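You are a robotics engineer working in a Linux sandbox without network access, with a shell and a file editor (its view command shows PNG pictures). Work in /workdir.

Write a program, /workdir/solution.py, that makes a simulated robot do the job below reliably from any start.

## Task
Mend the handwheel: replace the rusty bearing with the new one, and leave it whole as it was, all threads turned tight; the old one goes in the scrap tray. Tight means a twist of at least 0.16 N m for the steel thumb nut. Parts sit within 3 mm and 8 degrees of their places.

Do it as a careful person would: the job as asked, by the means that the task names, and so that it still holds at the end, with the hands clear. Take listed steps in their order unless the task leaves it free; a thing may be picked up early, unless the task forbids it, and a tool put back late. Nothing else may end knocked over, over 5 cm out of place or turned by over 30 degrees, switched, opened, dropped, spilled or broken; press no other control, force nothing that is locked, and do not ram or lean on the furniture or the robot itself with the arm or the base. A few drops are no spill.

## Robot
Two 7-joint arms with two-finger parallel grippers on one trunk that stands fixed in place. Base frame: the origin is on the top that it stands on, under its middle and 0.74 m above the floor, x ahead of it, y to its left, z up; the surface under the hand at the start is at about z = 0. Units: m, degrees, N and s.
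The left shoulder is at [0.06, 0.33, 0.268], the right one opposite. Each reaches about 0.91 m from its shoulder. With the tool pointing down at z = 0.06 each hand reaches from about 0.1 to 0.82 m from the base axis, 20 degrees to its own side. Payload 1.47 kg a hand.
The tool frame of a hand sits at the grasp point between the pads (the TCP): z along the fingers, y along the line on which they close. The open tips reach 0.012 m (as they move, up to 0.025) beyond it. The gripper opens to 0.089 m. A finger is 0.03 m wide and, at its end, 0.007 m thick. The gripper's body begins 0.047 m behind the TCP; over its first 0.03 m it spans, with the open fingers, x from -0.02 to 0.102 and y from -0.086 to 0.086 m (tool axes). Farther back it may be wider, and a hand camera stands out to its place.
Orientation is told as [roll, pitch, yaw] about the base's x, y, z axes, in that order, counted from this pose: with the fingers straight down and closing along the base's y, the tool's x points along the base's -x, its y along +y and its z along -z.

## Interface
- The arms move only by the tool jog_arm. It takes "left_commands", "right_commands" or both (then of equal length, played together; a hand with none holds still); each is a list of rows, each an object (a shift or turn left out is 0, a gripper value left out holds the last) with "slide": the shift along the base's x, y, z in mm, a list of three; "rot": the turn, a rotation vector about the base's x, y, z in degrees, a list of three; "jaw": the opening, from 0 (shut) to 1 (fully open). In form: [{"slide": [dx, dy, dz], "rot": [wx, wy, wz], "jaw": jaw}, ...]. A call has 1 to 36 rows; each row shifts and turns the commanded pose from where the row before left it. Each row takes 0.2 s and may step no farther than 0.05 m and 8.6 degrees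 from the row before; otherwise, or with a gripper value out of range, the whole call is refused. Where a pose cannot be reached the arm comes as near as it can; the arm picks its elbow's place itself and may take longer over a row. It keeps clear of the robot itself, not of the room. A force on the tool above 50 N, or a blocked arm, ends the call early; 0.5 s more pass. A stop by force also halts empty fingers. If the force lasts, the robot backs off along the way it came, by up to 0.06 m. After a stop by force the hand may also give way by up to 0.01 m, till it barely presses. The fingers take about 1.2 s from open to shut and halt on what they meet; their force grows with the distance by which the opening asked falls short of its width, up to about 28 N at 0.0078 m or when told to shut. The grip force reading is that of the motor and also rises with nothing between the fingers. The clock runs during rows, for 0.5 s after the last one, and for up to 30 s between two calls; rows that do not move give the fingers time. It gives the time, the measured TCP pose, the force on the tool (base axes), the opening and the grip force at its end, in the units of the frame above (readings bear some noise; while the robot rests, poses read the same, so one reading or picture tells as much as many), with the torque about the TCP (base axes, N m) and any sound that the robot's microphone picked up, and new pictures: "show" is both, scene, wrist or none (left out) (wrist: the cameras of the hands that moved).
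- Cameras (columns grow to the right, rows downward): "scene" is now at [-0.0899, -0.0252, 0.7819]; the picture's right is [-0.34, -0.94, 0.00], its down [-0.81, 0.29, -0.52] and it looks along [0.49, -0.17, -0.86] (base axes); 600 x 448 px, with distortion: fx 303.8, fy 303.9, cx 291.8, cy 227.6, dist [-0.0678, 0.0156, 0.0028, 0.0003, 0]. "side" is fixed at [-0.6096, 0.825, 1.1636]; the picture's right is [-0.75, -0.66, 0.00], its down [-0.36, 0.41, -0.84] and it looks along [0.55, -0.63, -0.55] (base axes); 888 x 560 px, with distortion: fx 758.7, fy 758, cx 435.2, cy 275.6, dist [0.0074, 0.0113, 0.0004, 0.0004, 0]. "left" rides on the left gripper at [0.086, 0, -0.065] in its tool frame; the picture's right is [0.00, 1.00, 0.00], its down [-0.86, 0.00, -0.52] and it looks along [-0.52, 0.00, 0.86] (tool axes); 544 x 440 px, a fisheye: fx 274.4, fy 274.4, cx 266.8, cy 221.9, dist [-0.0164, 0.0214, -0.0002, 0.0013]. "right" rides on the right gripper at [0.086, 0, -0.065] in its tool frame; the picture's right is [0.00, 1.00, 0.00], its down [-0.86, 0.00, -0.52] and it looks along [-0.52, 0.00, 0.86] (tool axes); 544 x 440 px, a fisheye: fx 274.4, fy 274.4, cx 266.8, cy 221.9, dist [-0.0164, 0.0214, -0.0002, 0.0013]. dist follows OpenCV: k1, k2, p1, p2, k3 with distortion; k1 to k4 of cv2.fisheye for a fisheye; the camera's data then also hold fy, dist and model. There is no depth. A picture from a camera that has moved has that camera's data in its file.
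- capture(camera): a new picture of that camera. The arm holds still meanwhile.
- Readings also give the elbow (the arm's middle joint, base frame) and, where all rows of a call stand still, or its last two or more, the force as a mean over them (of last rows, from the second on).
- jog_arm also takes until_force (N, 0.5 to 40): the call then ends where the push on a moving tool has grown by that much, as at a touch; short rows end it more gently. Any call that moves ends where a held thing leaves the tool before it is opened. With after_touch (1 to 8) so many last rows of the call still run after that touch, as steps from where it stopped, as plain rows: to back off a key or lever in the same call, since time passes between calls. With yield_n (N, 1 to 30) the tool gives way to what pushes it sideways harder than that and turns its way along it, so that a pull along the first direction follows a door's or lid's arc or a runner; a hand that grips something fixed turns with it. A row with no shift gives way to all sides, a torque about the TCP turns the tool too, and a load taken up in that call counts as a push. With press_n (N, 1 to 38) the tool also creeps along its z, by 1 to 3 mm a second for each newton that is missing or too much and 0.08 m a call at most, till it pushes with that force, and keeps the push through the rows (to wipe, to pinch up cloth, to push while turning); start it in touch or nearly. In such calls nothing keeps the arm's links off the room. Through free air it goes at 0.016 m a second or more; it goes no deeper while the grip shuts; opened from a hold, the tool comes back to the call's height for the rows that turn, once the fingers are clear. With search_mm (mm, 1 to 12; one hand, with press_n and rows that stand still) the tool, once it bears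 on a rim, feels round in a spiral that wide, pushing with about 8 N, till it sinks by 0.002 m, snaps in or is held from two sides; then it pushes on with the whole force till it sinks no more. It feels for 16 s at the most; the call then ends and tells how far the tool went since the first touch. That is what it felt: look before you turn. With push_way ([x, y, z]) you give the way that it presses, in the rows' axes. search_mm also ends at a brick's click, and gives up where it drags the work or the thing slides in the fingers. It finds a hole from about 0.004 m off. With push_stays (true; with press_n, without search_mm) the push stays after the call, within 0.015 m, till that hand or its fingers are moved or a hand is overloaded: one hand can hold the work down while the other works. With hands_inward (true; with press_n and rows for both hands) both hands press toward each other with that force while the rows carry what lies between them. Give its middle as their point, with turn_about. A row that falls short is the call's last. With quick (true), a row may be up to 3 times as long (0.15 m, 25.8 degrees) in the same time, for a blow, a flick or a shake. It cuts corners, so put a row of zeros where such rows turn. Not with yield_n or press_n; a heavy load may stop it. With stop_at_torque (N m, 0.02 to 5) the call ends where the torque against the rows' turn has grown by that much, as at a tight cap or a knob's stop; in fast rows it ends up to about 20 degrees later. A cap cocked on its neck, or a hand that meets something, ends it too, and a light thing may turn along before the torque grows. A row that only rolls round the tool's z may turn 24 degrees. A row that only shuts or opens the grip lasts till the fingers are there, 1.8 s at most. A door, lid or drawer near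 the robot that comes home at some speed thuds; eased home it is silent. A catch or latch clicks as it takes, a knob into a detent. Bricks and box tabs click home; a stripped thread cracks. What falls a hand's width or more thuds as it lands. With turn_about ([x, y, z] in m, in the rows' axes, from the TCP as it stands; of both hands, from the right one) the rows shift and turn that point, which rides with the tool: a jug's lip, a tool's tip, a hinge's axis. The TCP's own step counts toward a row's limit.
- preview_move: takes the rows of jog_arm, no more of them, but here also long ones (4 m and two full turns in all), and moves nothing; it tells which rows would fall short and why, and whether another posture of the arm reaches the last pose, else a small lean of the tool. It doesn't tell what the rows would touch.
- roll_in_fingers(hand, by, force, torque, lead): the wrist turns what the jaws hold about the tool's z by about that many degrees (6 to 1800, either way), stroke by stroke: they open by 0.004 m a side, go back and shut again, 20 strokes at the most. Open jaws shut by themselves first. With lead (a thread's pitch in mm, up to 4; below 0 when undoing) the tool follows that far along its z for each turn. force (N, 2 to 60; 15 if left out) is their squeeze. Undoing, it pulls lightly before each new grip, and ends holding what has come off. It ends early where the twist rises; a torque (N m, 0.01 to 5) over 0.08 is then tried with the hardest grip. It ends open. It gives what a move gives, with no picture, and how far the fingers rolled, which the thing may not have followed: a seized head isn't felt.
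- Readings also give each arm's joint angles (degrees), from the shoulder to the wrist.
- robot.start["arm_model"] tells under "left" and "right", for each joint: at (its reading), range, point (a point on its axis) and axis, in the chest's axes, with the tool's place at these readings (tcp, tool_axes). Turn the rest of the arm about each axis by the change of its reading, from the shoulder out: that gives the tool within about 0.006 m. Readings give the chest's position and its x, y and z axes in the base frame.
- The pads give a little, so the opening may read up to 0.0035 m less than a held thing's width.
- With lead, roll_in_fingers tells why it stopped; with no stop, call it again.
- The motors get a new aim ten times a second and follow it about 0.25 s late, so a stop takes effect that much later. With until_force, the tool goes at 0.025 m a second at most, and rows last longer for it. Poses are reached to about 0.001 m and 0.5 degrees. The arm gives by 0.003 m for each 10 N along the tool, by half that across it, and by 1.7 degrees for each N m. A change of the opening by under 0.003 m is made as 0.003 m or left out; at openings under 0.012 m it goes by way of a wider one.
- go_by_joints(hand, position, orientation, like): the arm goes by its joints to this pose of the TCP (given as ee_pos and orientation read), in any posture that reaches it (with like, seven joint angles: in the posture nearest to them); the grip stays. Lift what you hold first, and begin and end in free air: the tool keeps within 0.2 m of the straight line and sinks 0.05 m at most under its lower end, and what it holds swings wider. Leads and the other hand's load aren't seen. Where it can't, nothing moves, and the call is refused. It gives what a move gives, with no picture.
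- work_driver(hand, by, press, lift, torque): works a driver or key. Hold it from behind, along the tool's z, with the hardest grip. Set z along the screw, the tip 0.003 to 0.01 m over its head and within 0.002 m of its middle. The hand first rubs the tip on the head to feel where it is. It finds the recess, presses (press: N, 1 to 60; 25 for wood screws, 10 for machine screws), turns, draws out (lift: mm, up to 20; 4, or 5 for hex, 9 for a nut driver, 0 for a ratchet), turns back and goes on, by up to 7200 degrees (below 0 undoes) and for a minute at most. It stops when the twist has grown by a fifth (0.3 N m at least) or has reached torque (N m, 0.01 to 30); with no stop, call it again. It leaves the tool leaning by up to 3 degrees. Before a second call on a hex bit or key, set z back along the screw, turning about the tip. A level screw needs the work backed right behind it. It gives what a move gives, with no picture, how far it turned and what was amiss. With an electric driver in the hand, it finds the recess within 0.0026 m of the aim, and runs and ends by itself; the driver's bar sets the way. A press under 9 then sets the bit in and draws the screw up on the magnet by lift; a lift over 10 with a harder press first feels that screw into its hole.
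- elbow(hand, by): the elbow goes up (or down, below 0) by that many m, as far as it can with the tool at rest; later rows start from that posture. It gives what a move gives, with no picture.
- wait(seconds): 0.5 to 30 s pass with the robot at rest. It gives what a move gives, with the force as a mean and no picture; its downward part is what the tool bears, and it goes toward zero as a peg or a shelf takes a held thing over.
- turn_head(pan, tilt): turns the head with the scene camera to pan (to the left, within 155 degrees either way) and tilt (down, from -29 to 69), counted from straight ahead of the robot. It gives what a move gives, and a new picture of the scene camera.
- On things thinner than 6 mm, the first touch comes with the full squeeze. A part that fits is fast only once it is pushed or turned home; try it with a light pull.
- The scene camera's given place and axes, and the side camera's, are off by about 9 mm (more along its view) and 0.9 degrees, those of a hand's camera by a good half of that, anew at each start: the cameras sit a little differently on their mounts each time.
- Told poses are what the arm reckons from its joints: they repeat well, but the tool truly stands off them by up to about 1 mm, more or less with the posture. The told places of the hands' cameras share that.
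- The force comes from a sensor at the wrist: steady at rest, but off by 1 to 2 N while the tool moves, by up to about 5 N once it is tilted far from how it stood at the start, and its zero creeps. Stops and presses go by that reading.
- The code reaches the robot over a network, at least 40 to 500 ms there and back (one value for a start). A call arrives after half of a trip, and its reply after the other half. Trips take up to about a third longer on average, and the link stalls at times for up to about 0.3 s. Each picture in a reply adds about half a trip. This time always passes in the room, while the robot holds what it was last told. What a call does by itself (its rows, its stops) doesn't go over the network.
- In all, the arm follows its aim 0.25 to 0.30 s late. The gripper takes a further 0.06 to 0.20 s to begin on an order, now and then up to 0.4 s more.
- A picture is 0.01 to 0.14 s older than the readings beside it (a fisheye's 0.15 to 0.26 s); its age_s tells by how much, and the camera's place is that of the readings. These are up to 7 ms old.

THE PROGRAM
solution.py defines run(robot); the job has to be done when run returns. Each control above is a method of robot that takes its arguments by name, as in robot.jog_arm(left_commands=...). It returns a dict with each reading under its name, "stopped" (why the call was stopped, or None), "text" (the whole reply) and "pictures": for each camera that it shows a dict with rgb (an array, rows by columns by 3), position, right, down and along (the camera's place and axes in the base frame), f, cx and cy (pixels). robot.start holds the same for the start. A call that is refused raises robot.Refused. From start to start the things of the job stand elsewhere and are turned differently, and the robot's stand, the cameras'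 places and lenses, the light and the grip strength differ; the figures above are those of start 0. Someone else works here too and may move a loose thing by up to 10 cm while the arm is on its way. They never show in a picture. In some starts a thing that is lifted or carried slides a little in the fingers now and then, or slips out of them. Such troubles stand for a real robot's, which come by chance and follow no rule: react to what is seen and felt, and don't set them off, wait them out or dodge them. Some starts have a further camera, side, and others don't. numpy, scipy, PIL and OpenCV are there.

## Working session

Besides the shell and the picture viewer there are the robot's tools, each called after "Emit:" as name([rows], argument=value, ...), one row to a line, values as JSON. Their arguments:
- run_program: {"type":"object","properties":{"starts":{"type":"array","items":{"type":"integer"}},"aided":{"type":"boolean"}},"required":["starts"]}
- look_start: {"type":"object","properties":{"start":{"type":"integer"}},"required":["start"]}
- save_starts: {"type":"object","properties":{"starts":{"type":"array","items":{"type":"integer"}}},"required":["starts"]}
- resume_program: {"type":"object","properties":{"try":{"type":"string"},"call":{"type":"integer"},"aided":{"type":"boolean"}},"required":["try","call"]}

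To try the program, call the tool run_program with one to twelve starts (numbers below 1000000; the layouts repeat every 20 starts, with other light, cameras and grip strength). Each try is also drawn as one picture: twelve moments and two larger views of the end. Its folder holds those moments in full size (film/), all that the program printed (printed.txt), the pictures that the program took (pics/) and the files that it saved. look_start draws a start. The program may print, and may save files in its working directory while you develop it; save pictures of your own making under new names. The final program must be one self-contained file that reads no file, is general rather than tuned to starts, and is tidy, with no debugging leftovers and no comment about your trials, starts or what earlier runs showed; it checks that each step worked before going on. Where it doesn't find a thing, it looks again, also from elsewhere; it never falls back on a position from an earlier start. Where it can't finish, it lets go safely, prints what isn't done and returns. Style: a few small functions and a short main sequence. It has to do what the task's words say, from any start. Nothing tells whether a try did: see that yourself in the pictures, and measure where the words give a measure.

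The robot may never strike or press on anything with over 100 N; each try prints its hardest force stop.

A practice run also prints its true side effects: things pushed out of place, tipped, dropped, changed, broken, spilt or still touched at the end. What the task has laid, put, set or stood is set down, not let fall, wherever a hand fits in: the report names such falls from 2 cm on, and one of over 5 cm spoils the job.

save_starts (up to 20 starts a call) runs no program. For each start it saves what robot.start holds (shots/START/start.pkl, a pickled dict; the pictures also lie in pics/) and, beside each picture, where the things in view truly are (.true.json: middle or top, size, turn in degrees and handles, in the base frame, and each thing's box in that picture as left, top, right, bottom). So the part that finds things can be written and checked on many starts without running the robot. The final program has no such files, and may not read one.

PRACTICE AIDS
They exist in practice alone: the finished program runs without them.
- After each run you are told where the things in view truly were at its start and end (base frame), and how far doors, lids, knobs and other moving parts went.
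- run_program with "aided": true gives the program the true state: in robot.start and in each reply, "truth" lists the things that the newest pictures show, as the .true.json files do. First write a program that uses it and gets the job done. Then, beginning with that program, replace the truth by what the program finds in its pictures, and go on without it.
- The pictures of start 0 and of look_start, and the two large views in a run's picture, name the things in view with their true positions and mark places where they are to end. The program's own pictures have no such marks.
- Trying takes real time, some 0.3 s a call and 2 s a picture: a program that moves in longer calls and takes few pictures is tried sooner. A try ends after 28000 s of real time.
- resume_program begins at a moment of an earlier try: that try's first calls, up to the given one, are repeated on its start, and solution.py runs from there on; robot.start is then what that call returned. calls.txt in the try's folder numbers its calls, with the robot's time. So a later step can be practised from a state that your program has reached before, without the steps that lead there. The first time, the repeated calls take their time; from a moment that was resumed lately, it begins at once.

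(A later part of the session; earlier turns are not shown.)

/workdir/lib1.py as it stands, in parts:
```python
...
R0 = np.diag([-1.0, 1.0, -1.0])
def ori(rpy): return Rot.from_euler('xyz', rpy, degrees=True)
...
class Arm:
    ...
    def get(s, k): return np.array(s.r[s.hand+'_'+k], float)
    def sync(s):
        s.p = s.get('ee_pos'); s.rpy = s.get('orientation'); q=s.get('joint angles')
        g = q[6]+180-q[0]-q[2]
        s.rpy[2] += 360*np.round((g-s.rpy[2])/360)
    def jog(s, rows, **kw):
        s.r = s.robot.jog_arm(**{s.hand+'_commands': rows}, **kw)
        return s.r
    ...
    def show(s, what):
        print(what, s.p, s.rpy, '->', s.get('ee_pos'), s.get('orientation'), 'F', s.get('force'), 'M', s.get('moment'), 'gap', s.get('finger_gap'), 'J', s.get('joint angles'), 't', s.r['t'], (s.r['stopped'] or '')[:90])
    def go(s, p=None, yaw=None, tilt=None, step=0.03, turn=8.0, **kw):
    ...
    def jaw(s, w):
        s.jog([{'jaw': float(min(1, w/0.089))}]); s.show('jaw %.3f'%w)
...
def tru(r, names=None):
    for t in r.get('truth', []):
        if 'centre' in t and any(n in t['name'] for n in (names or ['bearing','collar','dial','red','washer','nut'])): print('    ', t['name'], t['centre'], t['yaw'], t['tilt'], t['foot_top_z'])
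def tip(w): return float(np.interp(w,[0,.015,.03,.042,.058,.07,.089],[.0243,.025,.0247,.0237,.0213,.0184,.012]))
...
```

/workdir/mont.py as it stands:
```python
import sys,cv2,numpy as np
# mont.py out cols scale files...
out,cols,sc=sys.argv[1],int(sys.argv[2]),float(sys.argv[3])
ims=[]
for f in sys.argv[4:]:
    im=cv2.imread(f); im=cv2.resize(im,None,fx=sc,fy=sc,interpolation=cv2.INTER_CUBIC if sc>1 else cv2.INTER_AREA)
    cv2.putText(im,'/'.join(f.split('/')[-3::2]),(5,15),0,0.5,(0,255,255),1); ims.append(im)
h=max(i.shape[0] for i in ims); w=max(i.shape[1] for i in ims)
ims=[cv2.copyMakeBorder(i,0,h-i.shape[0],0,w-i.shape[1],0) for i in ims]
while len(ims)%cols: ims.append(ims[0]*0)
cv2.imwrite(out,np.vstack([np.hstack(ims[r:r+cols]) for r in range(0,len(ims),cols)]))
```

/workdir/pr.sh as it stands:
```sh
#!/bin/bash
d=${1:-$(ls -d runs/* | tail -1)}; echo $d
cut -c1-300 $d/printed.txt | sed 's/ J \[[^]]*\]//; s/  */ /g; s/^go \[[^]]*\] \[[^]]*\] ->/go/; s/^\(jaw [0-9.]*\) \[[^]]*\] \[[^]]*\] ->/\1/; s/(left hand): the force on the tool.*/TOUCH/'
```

```bash
cd /workdir; ./pr.sh; d=$(ls -d runs/* | tail -1); ls $d/pics/*left.png | xargs -n1 basename | tr '\n' ' '
```

```text
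runs/007_start16
go [0.2816 0.0698 0.2198] [-0.1 0.1 90.1] F [-0.4 0.1 -0.5] M [-0.01 -0.05 0. ] gap 0.089 t 136.8 
jaw 0.030 [0.2817 0.0697 0.2199] [ 0.2 0. 90.1] F [-0.3 0.2 -0.5] M [-0.03 -0.03 0. ] gap 0.0294 t 138.6 
go [0.317 0.0695 0.2202] [0.3 0. 0.3] F [-0.3 0. -0.8] M [ 0. -0.03 0.01] gap 0.0294 t 141.6 
 rest [0.3168 0.0696 0.2201] [-0.33 0.1 -0.85] [-0.01 -0.04 0.01] 0.0294
go [0.3171 0.0697 0.1492] [0.3 0. 0.4] F [ 0. 0. -0.5] M [0.01 0. 0.01] gap 0.0294 t 145.0 
 red handwheel [0.282, 0.07, 0.13] -90.0 0 [0.096, 0.164]
go [0.3167 0.0695 0.1259] [0.3 0.1 0.4] F [-0.7 0.7 -0.2] M [-0.06 -0.04 0. ] gap 0.0294 t 147.3 
 red handwheel [0.282, 0.07, 0.13] -90.0 0 [0.096, 0.164]
jaw 0.000 [0.3167 0.0697 0.1259] [0.3 0. 0.3] F [-0.1 1.3 -0.3] M [-0.05 -0.06 -0.03] gap 0.0122 t 148.8 
 red handwheel [0.282, 0.07, 0.13] -90.0 0 [0.096, 0.164]
go [0.3167 0.0697 0.1399] [ 0.3 -0.1 0.4] F [-0.3 -0.1 -3.6] M [ 0.02 -0.14 0. ] gap 0.0122 t 150.9 
 rest [0.3167 0.0697 0.1396] [-0.33 -0.09 -3.49] [ 0.03 -0.14 0. ] 0.0122
 red handwheel [0.282, 0.07, 0.143] -90.0 0 [0.109, 0.178]
go [0.317 0.0698 0.1899] [ 0.3 -0.1 0.4] F [-0.2 0.3 -3.4] M [-0.03 -0.13 0.01] gap 0.0122 t 154.8 
 rest [0.317 0.0697 0.1896] [-0.23 0.21 -3.44] [-0.03 -0.13 0.01] 0.0122
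 red handwheel [0.282, 0.07, 0.194] -90.0 0 [0.159, 0.228]
 red handwheel [0.282, 0.07, 0.194] -90.0 0 [0.159, 0.228]
go [ 0.3423 -0.1311 0.1893] [ 0. -0.2 0.3] F [-0.3 0.4 -3. ] M [-0.05 -0.14 0.01] gap 0.0122 t 164.5 
 red handwheel [0.306, -0.131, 0.189] -90.0 5 [0.149, 0.229]
go [0.2716 0.2183 0.1892] [0.3 0.1 0.4] F [ 0.2 0.1 -3.4] M [-0.01 -0.07 0.01] gap 0.0122 t 168.8 
 red handwheel [0.235, 0.218, 0.19] -90.0 4 [0.15, 0.23]
go [0.2717 0.2188 0.0496] [0.3 0.1 0.4] F [-0.2 0.1 -3.4] M [-0.01 -0.12 0.01] gap 0.0122 t 171.2 
go [0.2721 0.219 0.0349] [0.3 0.1 0.4] F [-0.1 0.1 -2.8] M [-0.03 -0.08 0.02] gap 0.0122 t 173.6 stopped in row 9 TOUCH
 rest [0.2722 0.219 0.0349] [-0.42 0.12 -3.02] [-0.01 -0.11 0.01] 0.0122
 red handwheel [0.236, 0.219, 0.035] -90.0 4 [-0.005, 0.075]
jaw 0.030 [0.2722 0.219 0.0349] [0.3 0.1 0.4] F [-0.2 0.1 -0.3] M [-0.01 -0.03 0.01] gap 0.0294 t 176.1 
 red handwheel [0.239, 0.219, 0.034] -90.0 0 [0.0, 0.068]
go [0.272 0.22 0.1897] [ 0.1 -0.2 0.4] F [-0.5 0.3 -0.7] M [-0.04 -0.07 0.01] gap 0.0294 t 178.0 
 red handwheel [0.239, 0.219, 0.034] -90.0 0 [0.0, 0.068]
jaw 0.089 [0.2723 0.22 0.1899] [-0.3 -0.1 0.4] F [-0.1 0.5 -0.6] M [-0.07 -0.01 0. ] gap 0.089 t 179.7 
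go [0.2817 0.0689 0.1804] [-0.1 -0.4 89.7] F [-0.3 0. -0.5] M [ 0. -0.04 0.01] gap 0.089 t 182.7 
 graduated dial [0.282, 0.07, 0.086] -90.0 0 [0.076, 0.096]
go [0.2816 0.0703 0.1807] [ -0.1 -0.2 179.7] F [-0.6 0.1 -0.1] M [-0.01 -0.08 0. ] gap 0.089 t 185.8 
go [0.2218 0.0703 0.1604] [ -0.1 -0.1 179.8] F [-0.3 0. -0.5] M [ 0. -0.04 0.01] gap 0.089 t 187.0 
 graduated dial [0.282, 0.07, 0.086] -90.0 0 [0.076, 0.096]
go [0.2821 0.0699 0.1805] [ 0. -0.4 179.8] F [-0.3 -0.1 -0.5] M [ 0.01 -0.04 0. ] gap 0.089 t 188.3 
jaw 0.075 [0.2821 0.0697 0.1806] [ 0. -0.3 179.8] F [-0.4 0. -0.5] M [ 0. -0.06 0.01] gap 0.0749 t 189.5 
go [0.2815 0.0696 0.1022] [ -0.1 -0.4 179.8] F [-0.3 0.1 -0.4] M [ 0. -0.04 0. ] gap 0.0749 t 191.7 
 graduated dial [0.282, 0.07, 0.086] -90.0 0 [0.076, 0.096]
jaw 0.000 [0.2813 0.0697 0.102 ] [ -0.1 -0.3 179.8] F [-0.2 0. 0. ] M [ 0. -0.03 0.01] gap 0.0579 t 193.8 
 graduated dial [0.282, 0.07, 0.086] -90.0 0 [0.076, 0.096]
go [0.2817 0.0701 0.1905] [ -0.1 -0.4 179.8] F [ 0. 0.4 -2.2] M [-0.06 0. 0.01] gap 0.0579 t 198.1 
 rest [0.2817 0.07 0.1903] [-0.07 0.38 -2.21] [-0.05 0. 0.01] 0.0579
 graduated dial [0.282, 0.07, 0.174] -90.0 0 [0.164, 0.184]
go [ 0.3616 -0.0305 0.19 ] [ -0.1 -0.4 179.8] F [-0.3 0.1 -2.5] M [-0.01 -0.05 0.01] gap 0.0579 t 200.9 
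go [ 0.3615 -0.0303 0.0399] [ -0.1 -0.4 179.8] F [-0.6 -0.1 -2.3] M [ 0.03 -0.07 0.02] gap 0.0579 t 202.6 
go [ 0.3615 -0.0296 0.0262] [ -0.1 -0.4 179.8] F [-0.3 0.2 -1.9] M [-0.02 -0.05 0.01] gap 0.0579 t 205.0 stopped in row 10 TOUCH
jaw 0.075 [ 0.3619 -0.03 0.0264] [ -0.1 -0.4 179.8] F [-0.4 0.3 -0.3] M [-0.04 -0.05 0.02] gap 0.0742 t 206.3 
 graduated dial [0.362, -0.03, 0.01] -90.0 0 [0.0, 0.02]
go [ 0.3623 -0.0301 0.1895] [ -0.2 0.1 179.8] F [-0.4 0.4 -0.6] M [-0.04 -0.06 0. ] gap 0.0742 t 208.2 
go [0.2821 0.0695 0.1801] [ 0. 0.5 -179.8] F [-0.3 0.1 -0.8] M [ 0. -0.03 0.01] gap 0.0742 t 209.8 
 black collar [0.282, 0.07, 0.07] -90.0 0 [0.064, 0.076]
jaw 0.045 [0.2824 0.0693 0.1801] [ -0.1 0.4 -179.8] F [-0.3 0.1 -0.7] M [ 0. -0.04 0.01] gap 0.0445 t 211.1 
go [0.282 0.0691 0.0898] [ -0.1 0.3 -179.8] F [-0.6 -0.1 -0.4] M [ 0.03 -0.09 0.01] gap 0.0445 t 213.5 
 black collar [0.282, 0.07, 0.07] -90.0 0 [0.064, 0.076]
jaw 0.000 [0.2818 0.0696 0.0899] [ -0.2 0.3 -179.8] F [-0.8 2. 0.3] M [ 0.06 -0.09 0.01] gap 0.0301 t 215.0 
 black collar [0.282, 0.07, 0.07] -90.0 0 [0.064, 0.076]
go [0.2822 0.0691 0.1802] [ 0. 0.4 -179.8] F [-0.2 0.1 -1.1] M [ 0. -0.03 0.01] gap 0.0301 t 219.3 
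 rest [0.282 0.0692 0.1798] [-0.24 0.07 -1.1 ] [-0.01 -0.04 0.01] 0.0301
 black collar [0.282, 0.069, 0.16] -90.0 0 [0.154, 0.166]
go [0.4029 0.1588 0.18 ] [ -0.1 0.4 -179.8] F [-0.5 -0.3 -1.1] M [ 0.04 -0.07 0. ] gap 0.0301 t 222.2 
go [0.4019 0.1585 0.0395] [ -0.1 0.4 -179.9] F [-0.4 0.2 -0.9] M [-0.03 -0.05 0.01] gap 0.0301 t 223.8 
go [0.4024 0.1593 0.0258] [ -0.1 0.4 -179.8] F [-0.2 -0.2 0. ] M [ 0.02 -0.02 0.01] gap 0.0301 t 226.3 stopped in row 10 TOUCH
jaw 0.045 [0.4024 0.1594 0.0258] [ -0.1 0.4 -179.9] F [-0.3 0. -0.4] M [ 0.01 -0.04 0.01] gap 0.0448 t 227.5 
 black collar [0.403, 0.159, 0.006] -90.0 0 [0.0, 0.012]
go [0.4012 0.1596 0.1798] [ 0. 0. -179.9] F [-0.6 0. -0.7] M [ 0.02 -0.07 0. ] gap 0.0448 t 229.4 
go [0.2807 0.0697 0.1801] [ -0.1 0. -179.8] F [-0.1 0. -0.1] M [0. 0. 0.01] gap 0.0448 t 231.0 
 rusty bearing [0.282, 0.07, 0.057] -90.0 0 [0.05, 0.064]
jaw 0.058 [0.2814 0.0697 0.18 ] [ 0. 0. 179.6] F [-0.5 -0.1 -0.3] M [ 0.02 -0.07 0.01] gap 0.0579 t 232.3 
go [0.2829 0.0688 0.0894] [ 1.1 1.1 179.7] F [-11.3 13.8 34.6] M [-0.54 -0.47 -0.02] gap 0.0579 t 235.1 
Traceback (most recent call last):
 File "solution.py", line 95, in run
 L.go(at(0,0,0.052+tip(.042)),step=0.01); L.look(['rusty']); L.jaw(0); L.look(['rusty'])
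 ~~~~^^^^^^^^^^^^^^^^^^^^^^^^^^^^^^^^^^^
 File "solution.py", line 47, in go
 elif np.linalg.norm(s.get('ee_pos')-s.p)>0.006 and not kw: raise RuntimeError(s.r['text'])
 ^^^^^^^^^^^^^^^^^^^^^^^^^^^^^^^
RuntimeError: t: 235.1
left_ee_pos: [0.2829, 0.0688, 0.0894]
left_orientation: [1.1, 1.1, 179.7]
left_force: [-11.3, 13.8, 34.6]
left_moment: [-0.54, -0.47, -0.02]
left_finger_gap: 0.0579
left_gripper_force: 0.0
left_joint angles: [21.4, -12.2, 29.4, 154.6, 10.3, 34.9, 41.6]
left_elbow: [0.035, 0.3121, 0.5639]
right_ee_pos: [0.4541, -0.1197, 0.8246]
right_orientation: [51.6, -47.0, -27.7]
right_force: [-0.5, -0.6, 0.5]
right_moment: [-0.01, 0.05, 0.0]
right_finger_gap: 0.089
right_gripper_force: 0.0
right_joint angles: [46.2, -10.4, -14.7, 55.6, -0.7, 69.5, -146.2]
right_elbow: [0.0671, -0.341, 0.5651]
left joints allow a turn about the tool's z of: [220.0, -170.0]
chest position: [0.0, 0.0001, 0.2681]
chest axes: [[1.0, 0.0, 0.0004], [0.0, 1.0, 0.0], [-0.0004, 0.0, 1.0]]
head pan, tilt: [-6.0, 60.2]
105_left.png 107_left.png 109_left.png 113_left.png 116_left.png 119_left.png 121_left.png 123_left.png 128_left.png 130_left.png 132_left.png 136_left.png 139_left.png 143_left.png 146_left.png 149_left.png 155_left.png 158_left.png 161_left.png 163_left.png 167_left.png 172_left.png 176_left.png 
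```

```bash
cd /workdir; d=runs/007_start16/pics; python3 mont.py v/b.png 3 1.15 $d/{109,116,121,132,136,139,146,161,176}_left.png
```

```text
(no output)
```

View /workdir/v/b.png

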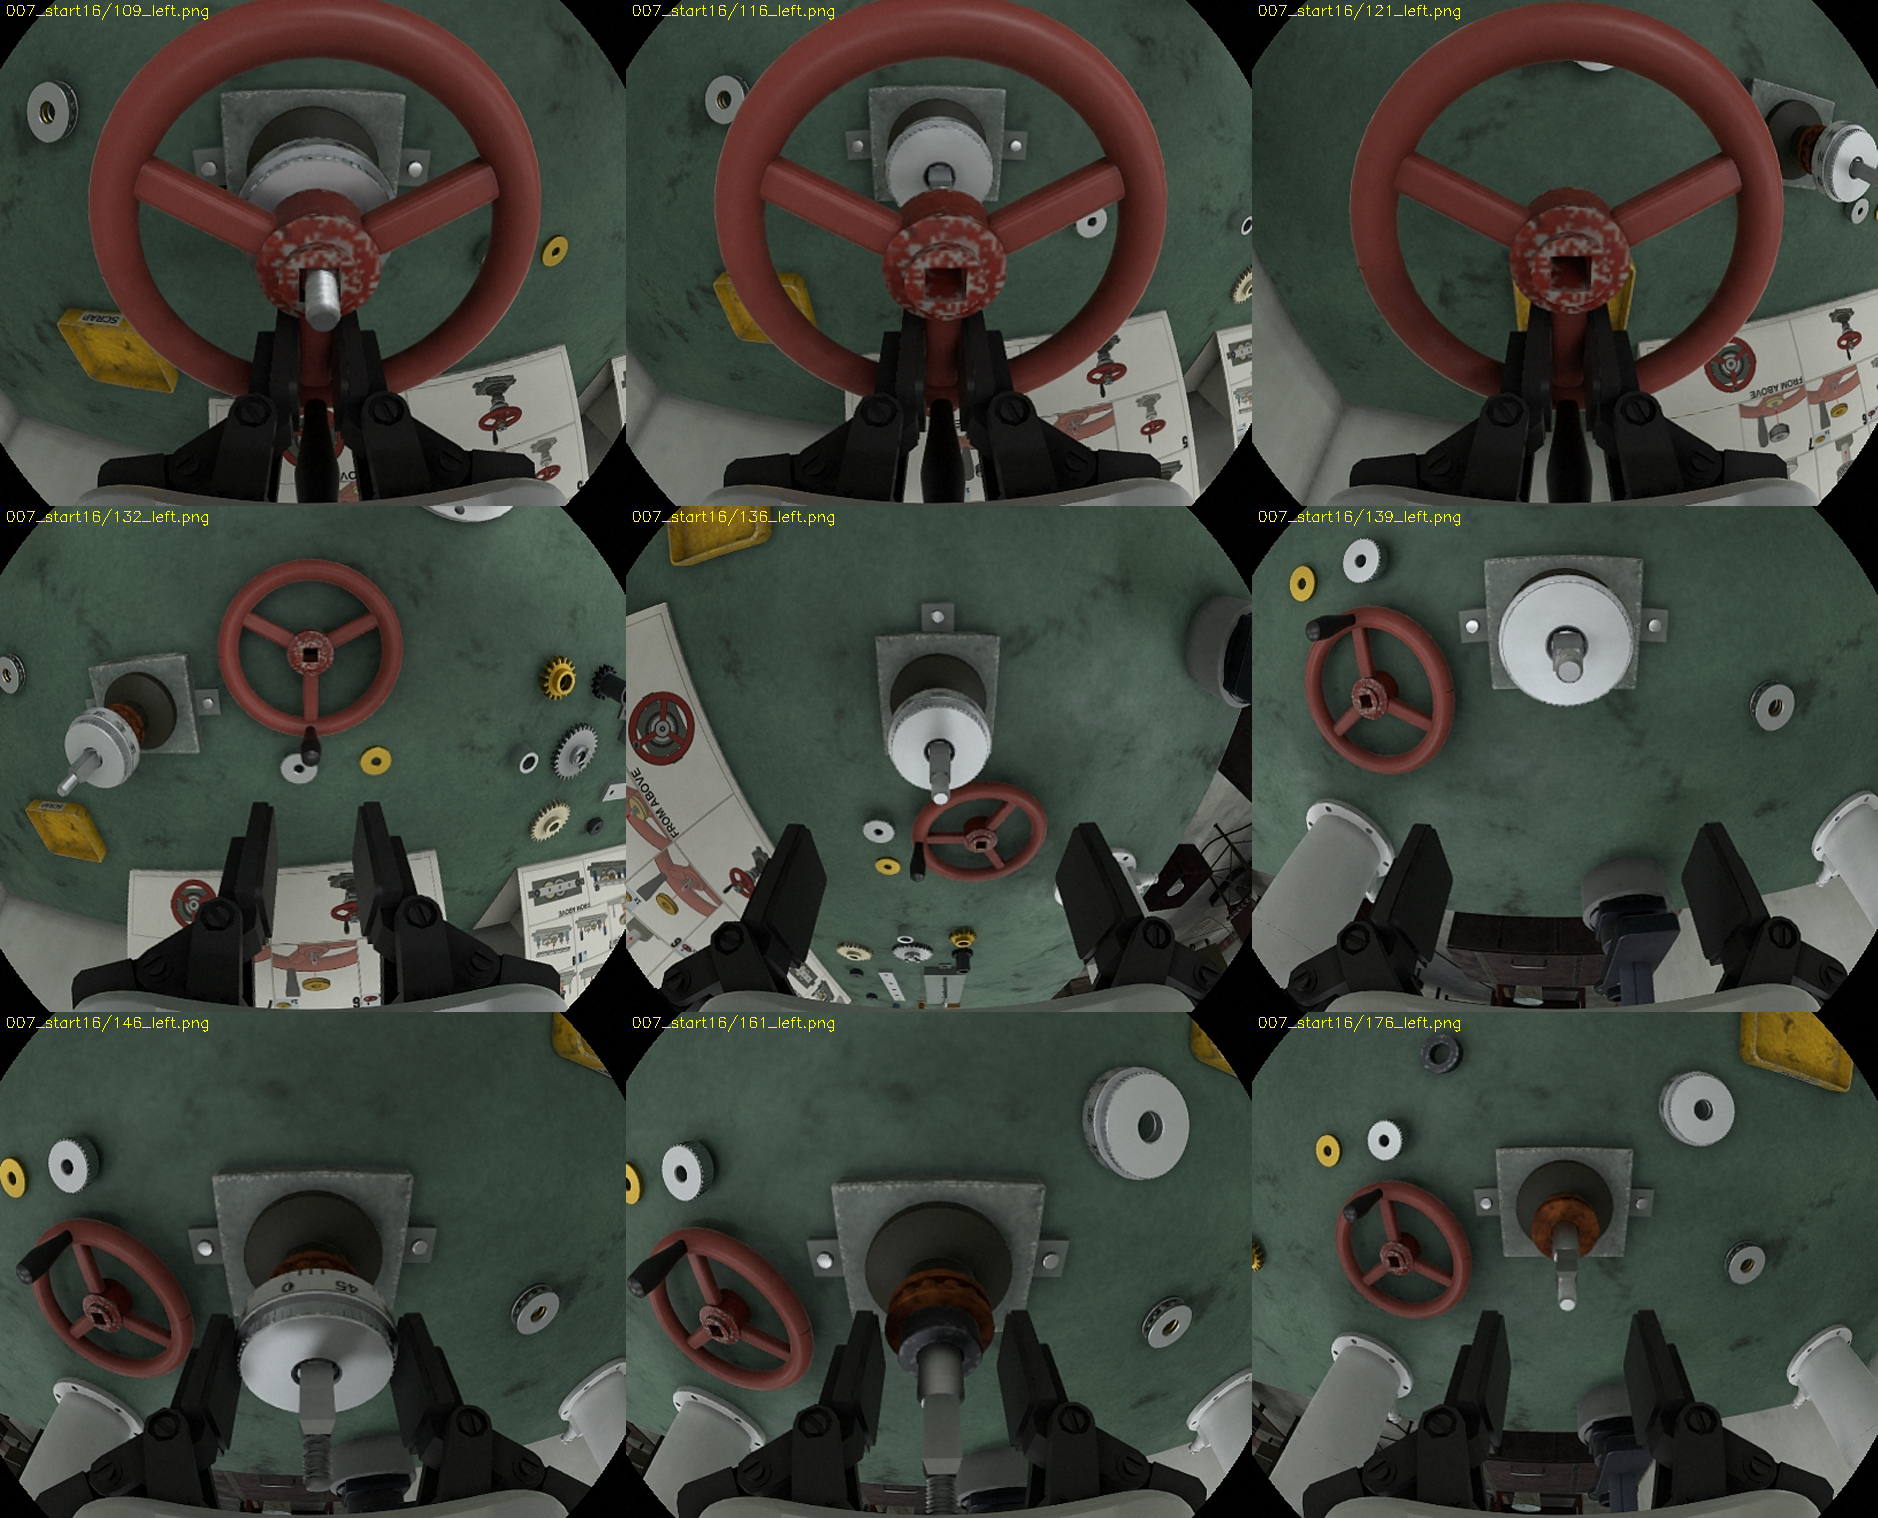

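```bash
cd /workdir; tail -5 runs/007_start16/calls.txt; cat > body.py <<'EOF'
S=np.array([0.282,0.07,0])
def at(x,y,z): return S+[x,y,z]
def T(L,name):
    r=L.robot.capture(camera='left'); tru(r,[name])
    t=[t for t in r['truth'] if name in t['name'] and 'centre' in t]
    return t[0] if t else None
def Rm(yaw,lean): return ori([0,lean,yaw]).as_matrix()@R0
def rel(L,p,yaw=None,lean=0,**kw):
    L.sync(); L.go(p,yaw,(0,lean),**kw)
def trim(L,p,yaw,lean=0):
    for i in range(4):
        e=p-L.get('ee_pos')
        if np.linalg.norm(e[:2])<0.00025: break
        rel(L,p,yaw,lean)
def down(L,dz,f=4,step=0.002):
    n=int(np.ceil(dz/step)); L.jog([{'slide':[0,0,-dz*1000/n]}]*n,until_force=f); L.sync(); L.show('down')
def up(L,dz,step=0.01):
    n=int(np.ceil(dz/step)); L.jog([{'slide':[0,0,dz*1000/n]}]*n); L.sync(); L.show('up')
def pick(L,name,P,w,depth,yaw,lean=0,off=0):
    pt=np.array([-off,0,tip(w)])-Rm(yaw,lean).T@np.array([0,0,-depth])
    p=P-Rm(yaw,lean)@pt
    rel(L,[p[0],p[1],0.21],yaw,lean); T(L,name); L.jaw(w+0.016)
    rel(L,p+[0,0,0.03],yaw,lean); trim(L,p+[0,0,0.03],yaw,lean); T(L,name); down(L,L.get('ee_pos')[2]-p[2],step=0.004); T(L,name)
    L.jaw(0); T(L,name)
    pt=Rm(yaw,lean).T@(P-L.get('ee_pos'))
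    up(L,0.21-p[2]); T(L,name)
    return pt
def put(L,name,pt,P,w,h,yaw,lean=0,mouth=0.139):
    p=P-Rm(yaw,lean)@pt
    rel(L,[p[0],p[1],0.21],yaw,lean)
    q=p+[0,0,mouth+h+0.003-P[2]]
    rel(L,q,yaw,lean); trim(L,q,yaw,lean); T(L,name)
    d=q[2]-p[2]
    if d>0.02: down(L,d-0.01,step=0.004); d=L.get('ee_pos')[2]-p[2]
    down(L,d+0.006); print('   over seat',L.get('ee_pos')[2]-p[2]); T(L,name)
    if name!='nut':
        L.jaw(w+0.012); T(L,name); up(L,0.21-L.get('ee_pos')[2])
def run(robot):
    L = Arm(robot, 'left')
    pt=pick(L,'rusty',at(0,0,0.064),0.042,0.008,150,23)
    put(L,'rusty',pt,np.array([0.452,-0.12,0.018]),0.042,0.014,180,23,mouth=0.01)
    pt=pick(L,'new',np.array([0.228,-0.106,0.014]),0.042,0.007,150,23)
    put(L,'new',pt,at(0,0,0.064),0.042,0.014,150,23)
    pt=pick(L,'collar',np.array([0.403,0.159,0.012]),0.03,0.006,180)
    put(L,'collar',pt,at(0,0,0.076),0.03,0.012,180)
    pt=pick(L,'dial',np.array([0.362,-0.03,0.02]),0.058,0.015,180)
    put(L,'dial',pt,at(0,0,0.096),0.058,0.02,180)
    pt=pick(L,'red',np.array([0.239,0.219,0.026]),0.012,0.021,0,0,-0.035)
    put(L,'red',pt,at(0,0,0.122),0.012,0.026,0)
    pt=pick(L,'washer',np.array([0.342,0.281,0.005]),0.03,0.004,120)
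    put(L,'washer',pt,at(0,0,0.127),0.03,0.005,120)
    pt=pick(L,'nut',np.array([0.342,0.21,0.0175]),0.032,0.010,260)
    put(L,'nut',pt,at(0,0,0.153),0.032,0.0175,260)
EOF
cat lib1.py body.py > solution.py
```

```text
144 229.4 s jog_arm
145 231.0 s jog_arm
146 231.1 s capture
147 232.3 s jog_arm
148 235.1 s jog_arm
```

```bash
cd /workdir && cat lib1.py && echo ------------- && cat body.py && cat cam.py && cat pr.sh && ls runs
```

```text
import numpy as np, cv2, pickle
from scipy.spatial.transform import Rotation as Rot
np.set_printoptions(precision=4, suppress=True, linewidth=200)
R0 = np.diag([-1.0, 1.0, -1.0])
def ori(rpy): return Rot.from_euler('xyz', rpy, degrees=True)
def fk(m, q, chest=np.array([0,0,0.268])):
    R=np.eye(3); t=np.zeros(3)
    for p,a,q0,qi in zip(m['point'],m['axis'],m['at'],q):
        p=np.array(p); a=np.array(a); a=a/np.linalg.norm(a)
        Ri=Rot.from_rotvec(a*np.radians(qi-q0)).as_matrix()
        t=R@(p-Ri@p)+t; R=R@Ri
    return R@np.array(m['tcp'])+t+chest, R@np.array(m['tool_axes']).T
class Arm:
    def __init__(s, robot, hand):
        s.robot, s.hand = robot, hand
        s.r = robot.start; s.sync()
    def get(s, k): return np.array(s.r[s.hand+'_'+k], float)
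    def sync(s):
        s.p = s.get('ee_pos'); s.rpy = s.get('orientation'); q=s.get('joint angles')
        g = q[6]+180-q[0]-q[2]
        s.rpy[2] += 360*np.round((g-s.rpy[2])/360)
    def jog(s, rows, **kw):
        s.r = s.robot.jog_arm(**{s.hand+'_commands': rows}, **kw)
        return s.r
    def rows(s, p=None, yaw=None, tilt=None, step=0.03, turn=8.0):
        p = s.p if p is None else np.array(p, float)
        rpy = np.array([*(tilt if tilt is not None else (0,0)), s.rpy[2] if yaw is None else yaw], float)
        d = p - s.p; w = rpy - s.rpy
        n = int(max(1, np.ceil(np.linalg.norm(d)/step), np.ceil(np.linalg.norm(w)/turn)))
        out=[]
        for i in range(n):
            a,b=ori(s.rpy+w*i/n),ori(s.rpy+w*(i+1)/n)
            out.append({'slide': list(map(float, d*1000/n)), 'rot': list(map(float, (b*a.inv()).as_rotvec(degrees=True)))})
        s.p, s.rpy = p, rpy
        return out
    def show(s, what):
        print(what, s.p, s.rpy, '->', s.get('ee_pos'), s.get('orientation'), 'F', s.get('force'), 'M', s.get('moment'), 'gap', s.get('finger_gap'), 'J', s.get('joint angles'), 't', s.r['t'], (s.r['stopped'] or '')[:90])
    def go(s, p=None, yaw=None, tilt=None, step=0.03, turn=8.0, **kw):
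        rows = s.rows(p, yaw, tilt, step, turn)
        for i in range(0, len(rows), 36):
            s.jog(rows[i:i+36], **kw)
            if s.r['stopped']: break
        s.show('go')
        if s.r['stopped']:
            s.sync()
            if not kw: raise RuntimeError(s.r['text'])
        elif np.linalg.norm(s.get('ee_pos')-s.p)>0.006 and not kw: raise RuntimeError(s.r['text'])
        return s.r
    def jaw(s, w):
        s.jog([{'jaw': float(min(1, w/0.089))}]); s.show('jaw %.3f'%w)
    def look(s, names=None):
        r=s.robot.capture(camera=s.hand); tru(r, names); return r['pictures'][s.hand]
    def rest(s):
        s.r=s.robot.wait(seconds=0.6); print('   rest', s.get('ee_pos'), s.get('mean force'), s.get('moment'), s.get('finger_gap'))
    def touch(s, z, f=3, step=0.002): s.go([s.p[0],s.p[1],z], step=step, until_force=f)
def txt(r):
    return ' | '.join(l for l in r['text'].split('\n') if not l.startswith(('right_','chest','head','left_elbow','truth')))[:900]
def tru(r, names=None):
    for t in r.get('truth', []):
        if 'centre' in t and any(n in t['name'] for n in (names or ['bearing','collar','dial','red','washer','nut'])): print('    ', t['name'], t['centre'], t['yaw'], t['tilt'], t['foot_top_z'])
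def tip(w): return float(np.interp(w,[0,.015,.03,.042,.058,.07,.089],[.0243,.025,.0247,.0237,.0213,.0184,.012]))
def park(robot):
    q=np.array(robot.start['right_joint angles']); 
    q2=np.array([q[0], -10, q[2], 55, 0, 70, q[6]])
    p,R=fk(robot.start['arm_model']['right'],q2)
    rpy=Rot.from_matrix(R@R0).as_euler('xyz',degrees=True)
    r=robot.go_by_joints(hand='right',position=p.tolist(),orientation=rpy.tolist(),like=q2.tolist())
    print('park',p,rpy,r['right_ee_pos'],r['right_joint angles'],r['stopped'],r['t'])
-------------
S=np.array([0.282,0.07,0])
def at(x,y,z): return S+[x,y,z]
def T(L,name):
    r=L.robot.capture(camera='left'); tru(r,[name])
    t=[t for t in r['truth'] if name in t['name'] and 'centre' in t]
    return t[0] if t else None
def Rm(yaw,lean): return ori([0,lean,yaw]).as_matrix()@R0
def rel(L,p,yaw=None,lean=0,**kw):
    L.sync(); L.go(p,yaw,(0,lean),**kw)
def trim(L,p,yaw,lean=0):
    for i in range(4):
        e=p-L.get('ee_pos')
        if np.linalg.norm(e[:2])<0.00025: break
        rel(L,p,yaw,lean)
def down(L,dz,f=4,step=0.002):
    n=int(np.ceil(dz/step)); L.jog([{'slide':[0,0,-dz*1000/n]}]*n,until_force=f); L.sync(); L.show('down')
def up(L,dz,step=0.01):
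    n=int(np.ceil(dz/step)); L.jog([{'slide':[0,0,dz*1000/n]}]*n); L.sync(); L.show('up')
def pick(L,name,P,w,depth,yaw,lean=0,off=0):
    pt=np.array([-off,0,tip(w)])-Rm(yaw,lean).T@np.array([0,0,-depth])
    p=P-Rm(yaw,lean)@pt
    rel(L,[p[0],p[1],0.21],yaw,lean); T(L,name); L.jaw(w+0.016)
    rel(L,p+[0,0,0.03],yaw,lean); trim(L,p+[0,0,0.03],yaw,lean); T(L,name); down(L,L.get('ee_pos')[2]-p[2],step=0.004); T(L,name)
    L.jaw(0); T(L,name)
    pt=Rm(yaw,lean).T@(P-L.get('ee_pos'))
    up(L,0.21-p[2]); T(L,name)
    return pt
def put(L,name,pt,P,w,h,yaw,lean=0,mouth=0.139):
    p=P-Rm(yaw,lean)@pt
    rel(L,[p[0],p[1],0.21],yaw,lean)
    q=p+[0,0,mouth+h+0.003-P[2]]
    rel(L,q,yaw,lean); trim(L,q,yaw,lean); T(L,name)
    d=q[2]-p[2]
    if d>0.02: down(L,d-0.01,step=0.004); d=L.get('ee_pos')[2]-p[2]
    down(L,d+0.006); print('   over seat',L.get('ee_pos')[2]-p[2]); T(L,name)
    if name!='nut':
        L.jaw(w+0.012); T(L,name); up(L,0.21-L.get('ee_pos')[2])
def run(robot):
    L = Arm(robot, 'left')
    pt=pick(L,'rusty',at(0,0,0.064),0.042,0.008,150,23)
    put(L,'rusty',pt,np.array([0.452,-0.12,0.018]),0.042,0.014,180,23,mouth=0.01)
    pt=pick(L,'new',np.array([0.228,-0.106,0.014]),0.042,0.007,150,23)
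    put(L,'new',pt,at(0,0,0.064),0.042,0.014,150,23)
    pt=pick(L,'collar',np.array([0.403,0.159,0.012]),0.03,0.006,180)
    put(L,'collar',pt,at(0,0,0.076),0.03,0.012,180)
    pt=pick(L,'dial',np.array([0.362,-0.03,0.02]),0.058,0.015,180)
    put(L,'dial',pt,at(0,0,0.096),0.058,0.02,180)
    pt=pick(L,'red',np.array([0.239,0.219,0.026]),0.012,0.021,0,0,-0.035)
    put(L,'red',pt,at(0,0,0.122),0.012,0.026,0)
    pt=pick(L,'washer',np.array([0.342,0.281,0.005]),0.03,0.004,120)
    put(L,'washer',pt,at(0,0,0.127),0.03,0.005,120)
    pt=pick(L,'nut',np.array([0.342,0.21,0.0175]),0.032,0.010,260)
    put(L,'nut',pt,at(0,0,0.153),0.032,0.0175,260)
import numpy as np, cv2, json
def load(path):
    p=json.load(open(path.replace('.png','.json'))); p={k:(np.array(v) if isinstance(v,list) else v) for k,v in p.items()}
    p['rgb']=cv2.imread(path)[:,:,::-1].copy(); return p
def KR(p):
    return np.array([[p['f'],0,p['cx']],[0,p['fy'],p['cy']],[0,0,1.]]), np.array([p['right'],p['down'],p['along']])
def proj(p,X):
    K,R=KR(p); Xc=(np.asarray(X,float).reshape(-1,3)-p['position'])@R.T
    if p['model']=='fisheye':
        r=np.hypot(Xc[:,0],Xc[:,1])+1e-12; th=np.arctan2(r,Xc[:,2]); k=p['dist']
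        td=th*(1+k[0]*th**2+k[1]*th**4+k[2]*th**6+k[3]*th**8)
        return np.c_[p['cx']+p['f']*td*Xc[:,0]/r,p['cy']+p['fy']*td*Xc[:,1]/r]
    return cv2.projectPoints(Xc,np.zeros(3),np.zeros(3),K,np.array(p['dist'],float))[0].reshape(-1,2)
def rays(p,uv):
    K,R=KR(p); uv=np.asarray(uv,float).reshape(-1,1,2)
    f=cv2.fisheye.undistortPoints if p['model']=='fisheye' else cv2.undistortPoints
    n=f(uv,K,np.array(p['dist'],float)).reshape(-1,2)
    return np.c_[n,np.ones(len(n))]@R
def back(p,uv,z):
    d=rays(p,uv); return p['position']+d*((z-p['position'][2])/d[:,2])[:,None]
def ortho(p,x0,x1,y0,y1,z,res):
    xs=np.arange(x1,x0,-res); ys=np.arange(y1,y0,-res)
    X,Y=np.meshgrid(xs,ys,indexing='ij')
    uv=proj(p,np.c_[X.ravel(),Y.ravel(),np.full(X.size,z)]).reshape(*X.shape,2).astype(np.float32)
    return cv2.remap(p['rgb'],uv[...,0],uv[...,1],cv2.INTER_CUBIC)
#!/bin/bash
d=${1:-$(ls -d runs/* | tail -1)}; echo $d
cut -c1-300 $d/printed.txt | sed 's/ J \[[^]]*\]//; s/  */ /g; s/^go \[[^]]*\] \[[^]]*\] ->/go/; s/^\(jaw [0-9.]*\) \[[^]]*\] \[[^]]*\] ->/\1/; s/(left hand): the force on the tool.*/TOUCH/'
002_start0
003_start16
004_start16
005_start16
006_start16
007_start16
```

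Emit:
resume_program(try="007_start16", call=147, aided=true)

```text
start 16: the program crashed; ended at 285 s after 46 calls; force stops 1, the hardest at 50 N; side effects: hw bearing is still touched; picture: runs/008_start16/film.png
truly, at the start (base frame, m): new bearing middle [0.228, -0.106, 0.007], turned 142.0 degrees; graduated dial middle [0.282, 0.07, 0.086], turned -90.0 degrees; red handwheel middle [0.282, 0.07, 0.13], turned -90.0 degrees; brass washer middle [0.282, 0.07, 0.125], turned -90.0 degrees; steel thumb nut middle [0.282, 0.07, 0.136], turned -90.0 degrees; scrap tray top [0.452, -0.12, 0.004], turned 90.0 degrees; handwheel leaflet middle [0.595, 0.181, 0.133], turned -82.0 degrees; scrap tray middle [0.452, -0.12, 0.012], turned -90.0 degrees
truly, at the end (base frame, m): new bearing middle [0.283, 0.07, 0.123], turned 142.0 degrees; black collar middle [0.402, 0.159, 0.006], turned -90.0 degrees; graduated dial middle [0.363, -0.03, 0.01], turned -90.0 degrees; red handwheel middle [0.238, 0.218, 0.034], turned -90.0 degrees; brass washer middle [0.342, 0.281, 0.003], turned -90.0 degrees; steel thumb nut middle [0.342, 0.21, 0.009], turned -134.0 degrees; rusty bearing middle [0.452, -0.12, 0.011], turned -60.0 degrees; scrap tray top [0.452, -0.12, 0.004], turned 90.0 degrees; scrap tray middle [0.452, -0.12, 0.012], turned -90.0 degrees; handwheel leaflet middle [0.595, 0.181, 0.133], turned -82.0 degrees; short spacer middle [0.332, 0.445, 0.012], turned -90.0 degrees; brass gear middle [0.242, 0.46, 0.012], turned -90.0 degrees
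t 278.3 
go [0.2744 0.0747 0.1708] [  0.  23. 150.] -> [0.2747 0.0754 0.1712] [  0.1  23.  150. ] F [-0.7  0.  -0.3] M [ 0.07 -0.01  0.03] gap 0.0416 J [ 34.8 -40.7  22.8 167.7  10.4  29.9  17.1] t 279.3 
go [0.2744 0.0747 0.1708] [  0.  23. 150.] -> [0.2749 0.0737 0.1706] [  0.   22.7 150. ] F [-0.5 -0.3 -0.4] M [ 0.07 -0.01  0.03] gap 0.0416 J [ 34.5 -40.2  23.1 167.3  10.3  30.   17.3] t 280.1 
go [0.2744 0.0747 0.1708] [  0.  23. 150.] -> [0.2737 0.0751 0.1709] [ -0.2  23.2 149.9] F [-0.4 -0.3 -0.6] M [ 0.07 -0.01  0.03] gap 0.0416 J [ 34.7 -40.9  23.3 167.9  10.2  29.7  17.5] t 280.9 
go [0.2744 0.0747 0.1708] [  0.  23. 150.] -> [0.2747 0.0749 0.1713] [ -0.2  23.2 150. ] F [-0.3 -0.3 -0.5] M [0.07 0.01 0.02] gap 0.0416 J [ 34.5 -40.7  23.2 167.7  10.2  29.7  17.4] t 281.7 
go [0.2744 0.0747 0.1708] [  0.  23. 150.] -> [0.2748 0.074  0.1705] [  0.   22.7 150. ] F [-0.3 -0.3 -0.5] M [0.08 0.   0.03] gap 0.0416 J [ 34.5 -40.1  23.  167.3  10.3  29.9  17.3] t 282.5 
     new bearing [0.283, 0.07, 0.148] 142.0 0 [0.141, 0.156]
down [0.275  0.0743 0.1449] [  0.   22.7 150. ] -> [0.275  0.0743 0.1449] [  0.   22.7 150. ] F [-0.4 -0.2 -0.2] M [0.07 0.02 0.02] gap 0.0416 J [ 33.9 -35.7  24.7 169.6  10.4  23.3  18.2] t 284.9 stopped in row 8 (left hand): the force on the tool changed by as much as was asked; the c
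Traceback (most recent call last):
  File "solution.py", line 111, in run
    put(L,'new',pt,at(0,0,0.064),0.042,0.014,150,23)
    ~~~^^^^^^^^^^^^^^^^^^^^^^^^^^^^^^^^^^^^^^^^^^^^^
  File "solution.py", line 103, in put
    down(L,d+0.006); print('   over seat',L.get('ee_pos')[2]-p[2]); T(L,name)
    ~~~~^^^^^^^^^^^
  File "solution.py", line 84, in down
    n=int(np.ceil(dz/step)); L.jog([{'slide':[0,0,-dz*1000/n]}]*n,until_force=f); L.sync(); L.show('down')
                             ~~~~~^^^^^^^^^^^^^^^^^^^^^^^^^^^^^^^^^^^^^^^^^^^^^^
  File "solution.py", line 23, in jog
    s.r = s.robot.jog_arm(**{s.hand+'_commands': rows}, **kw)
          ~~~~~~~~~~~~~~~^^^^^^^^^^^^^^^^^^^^^^^^^^^^^^^^^^^^
Refused: the rows must be a list of 1 to 36 entries
```

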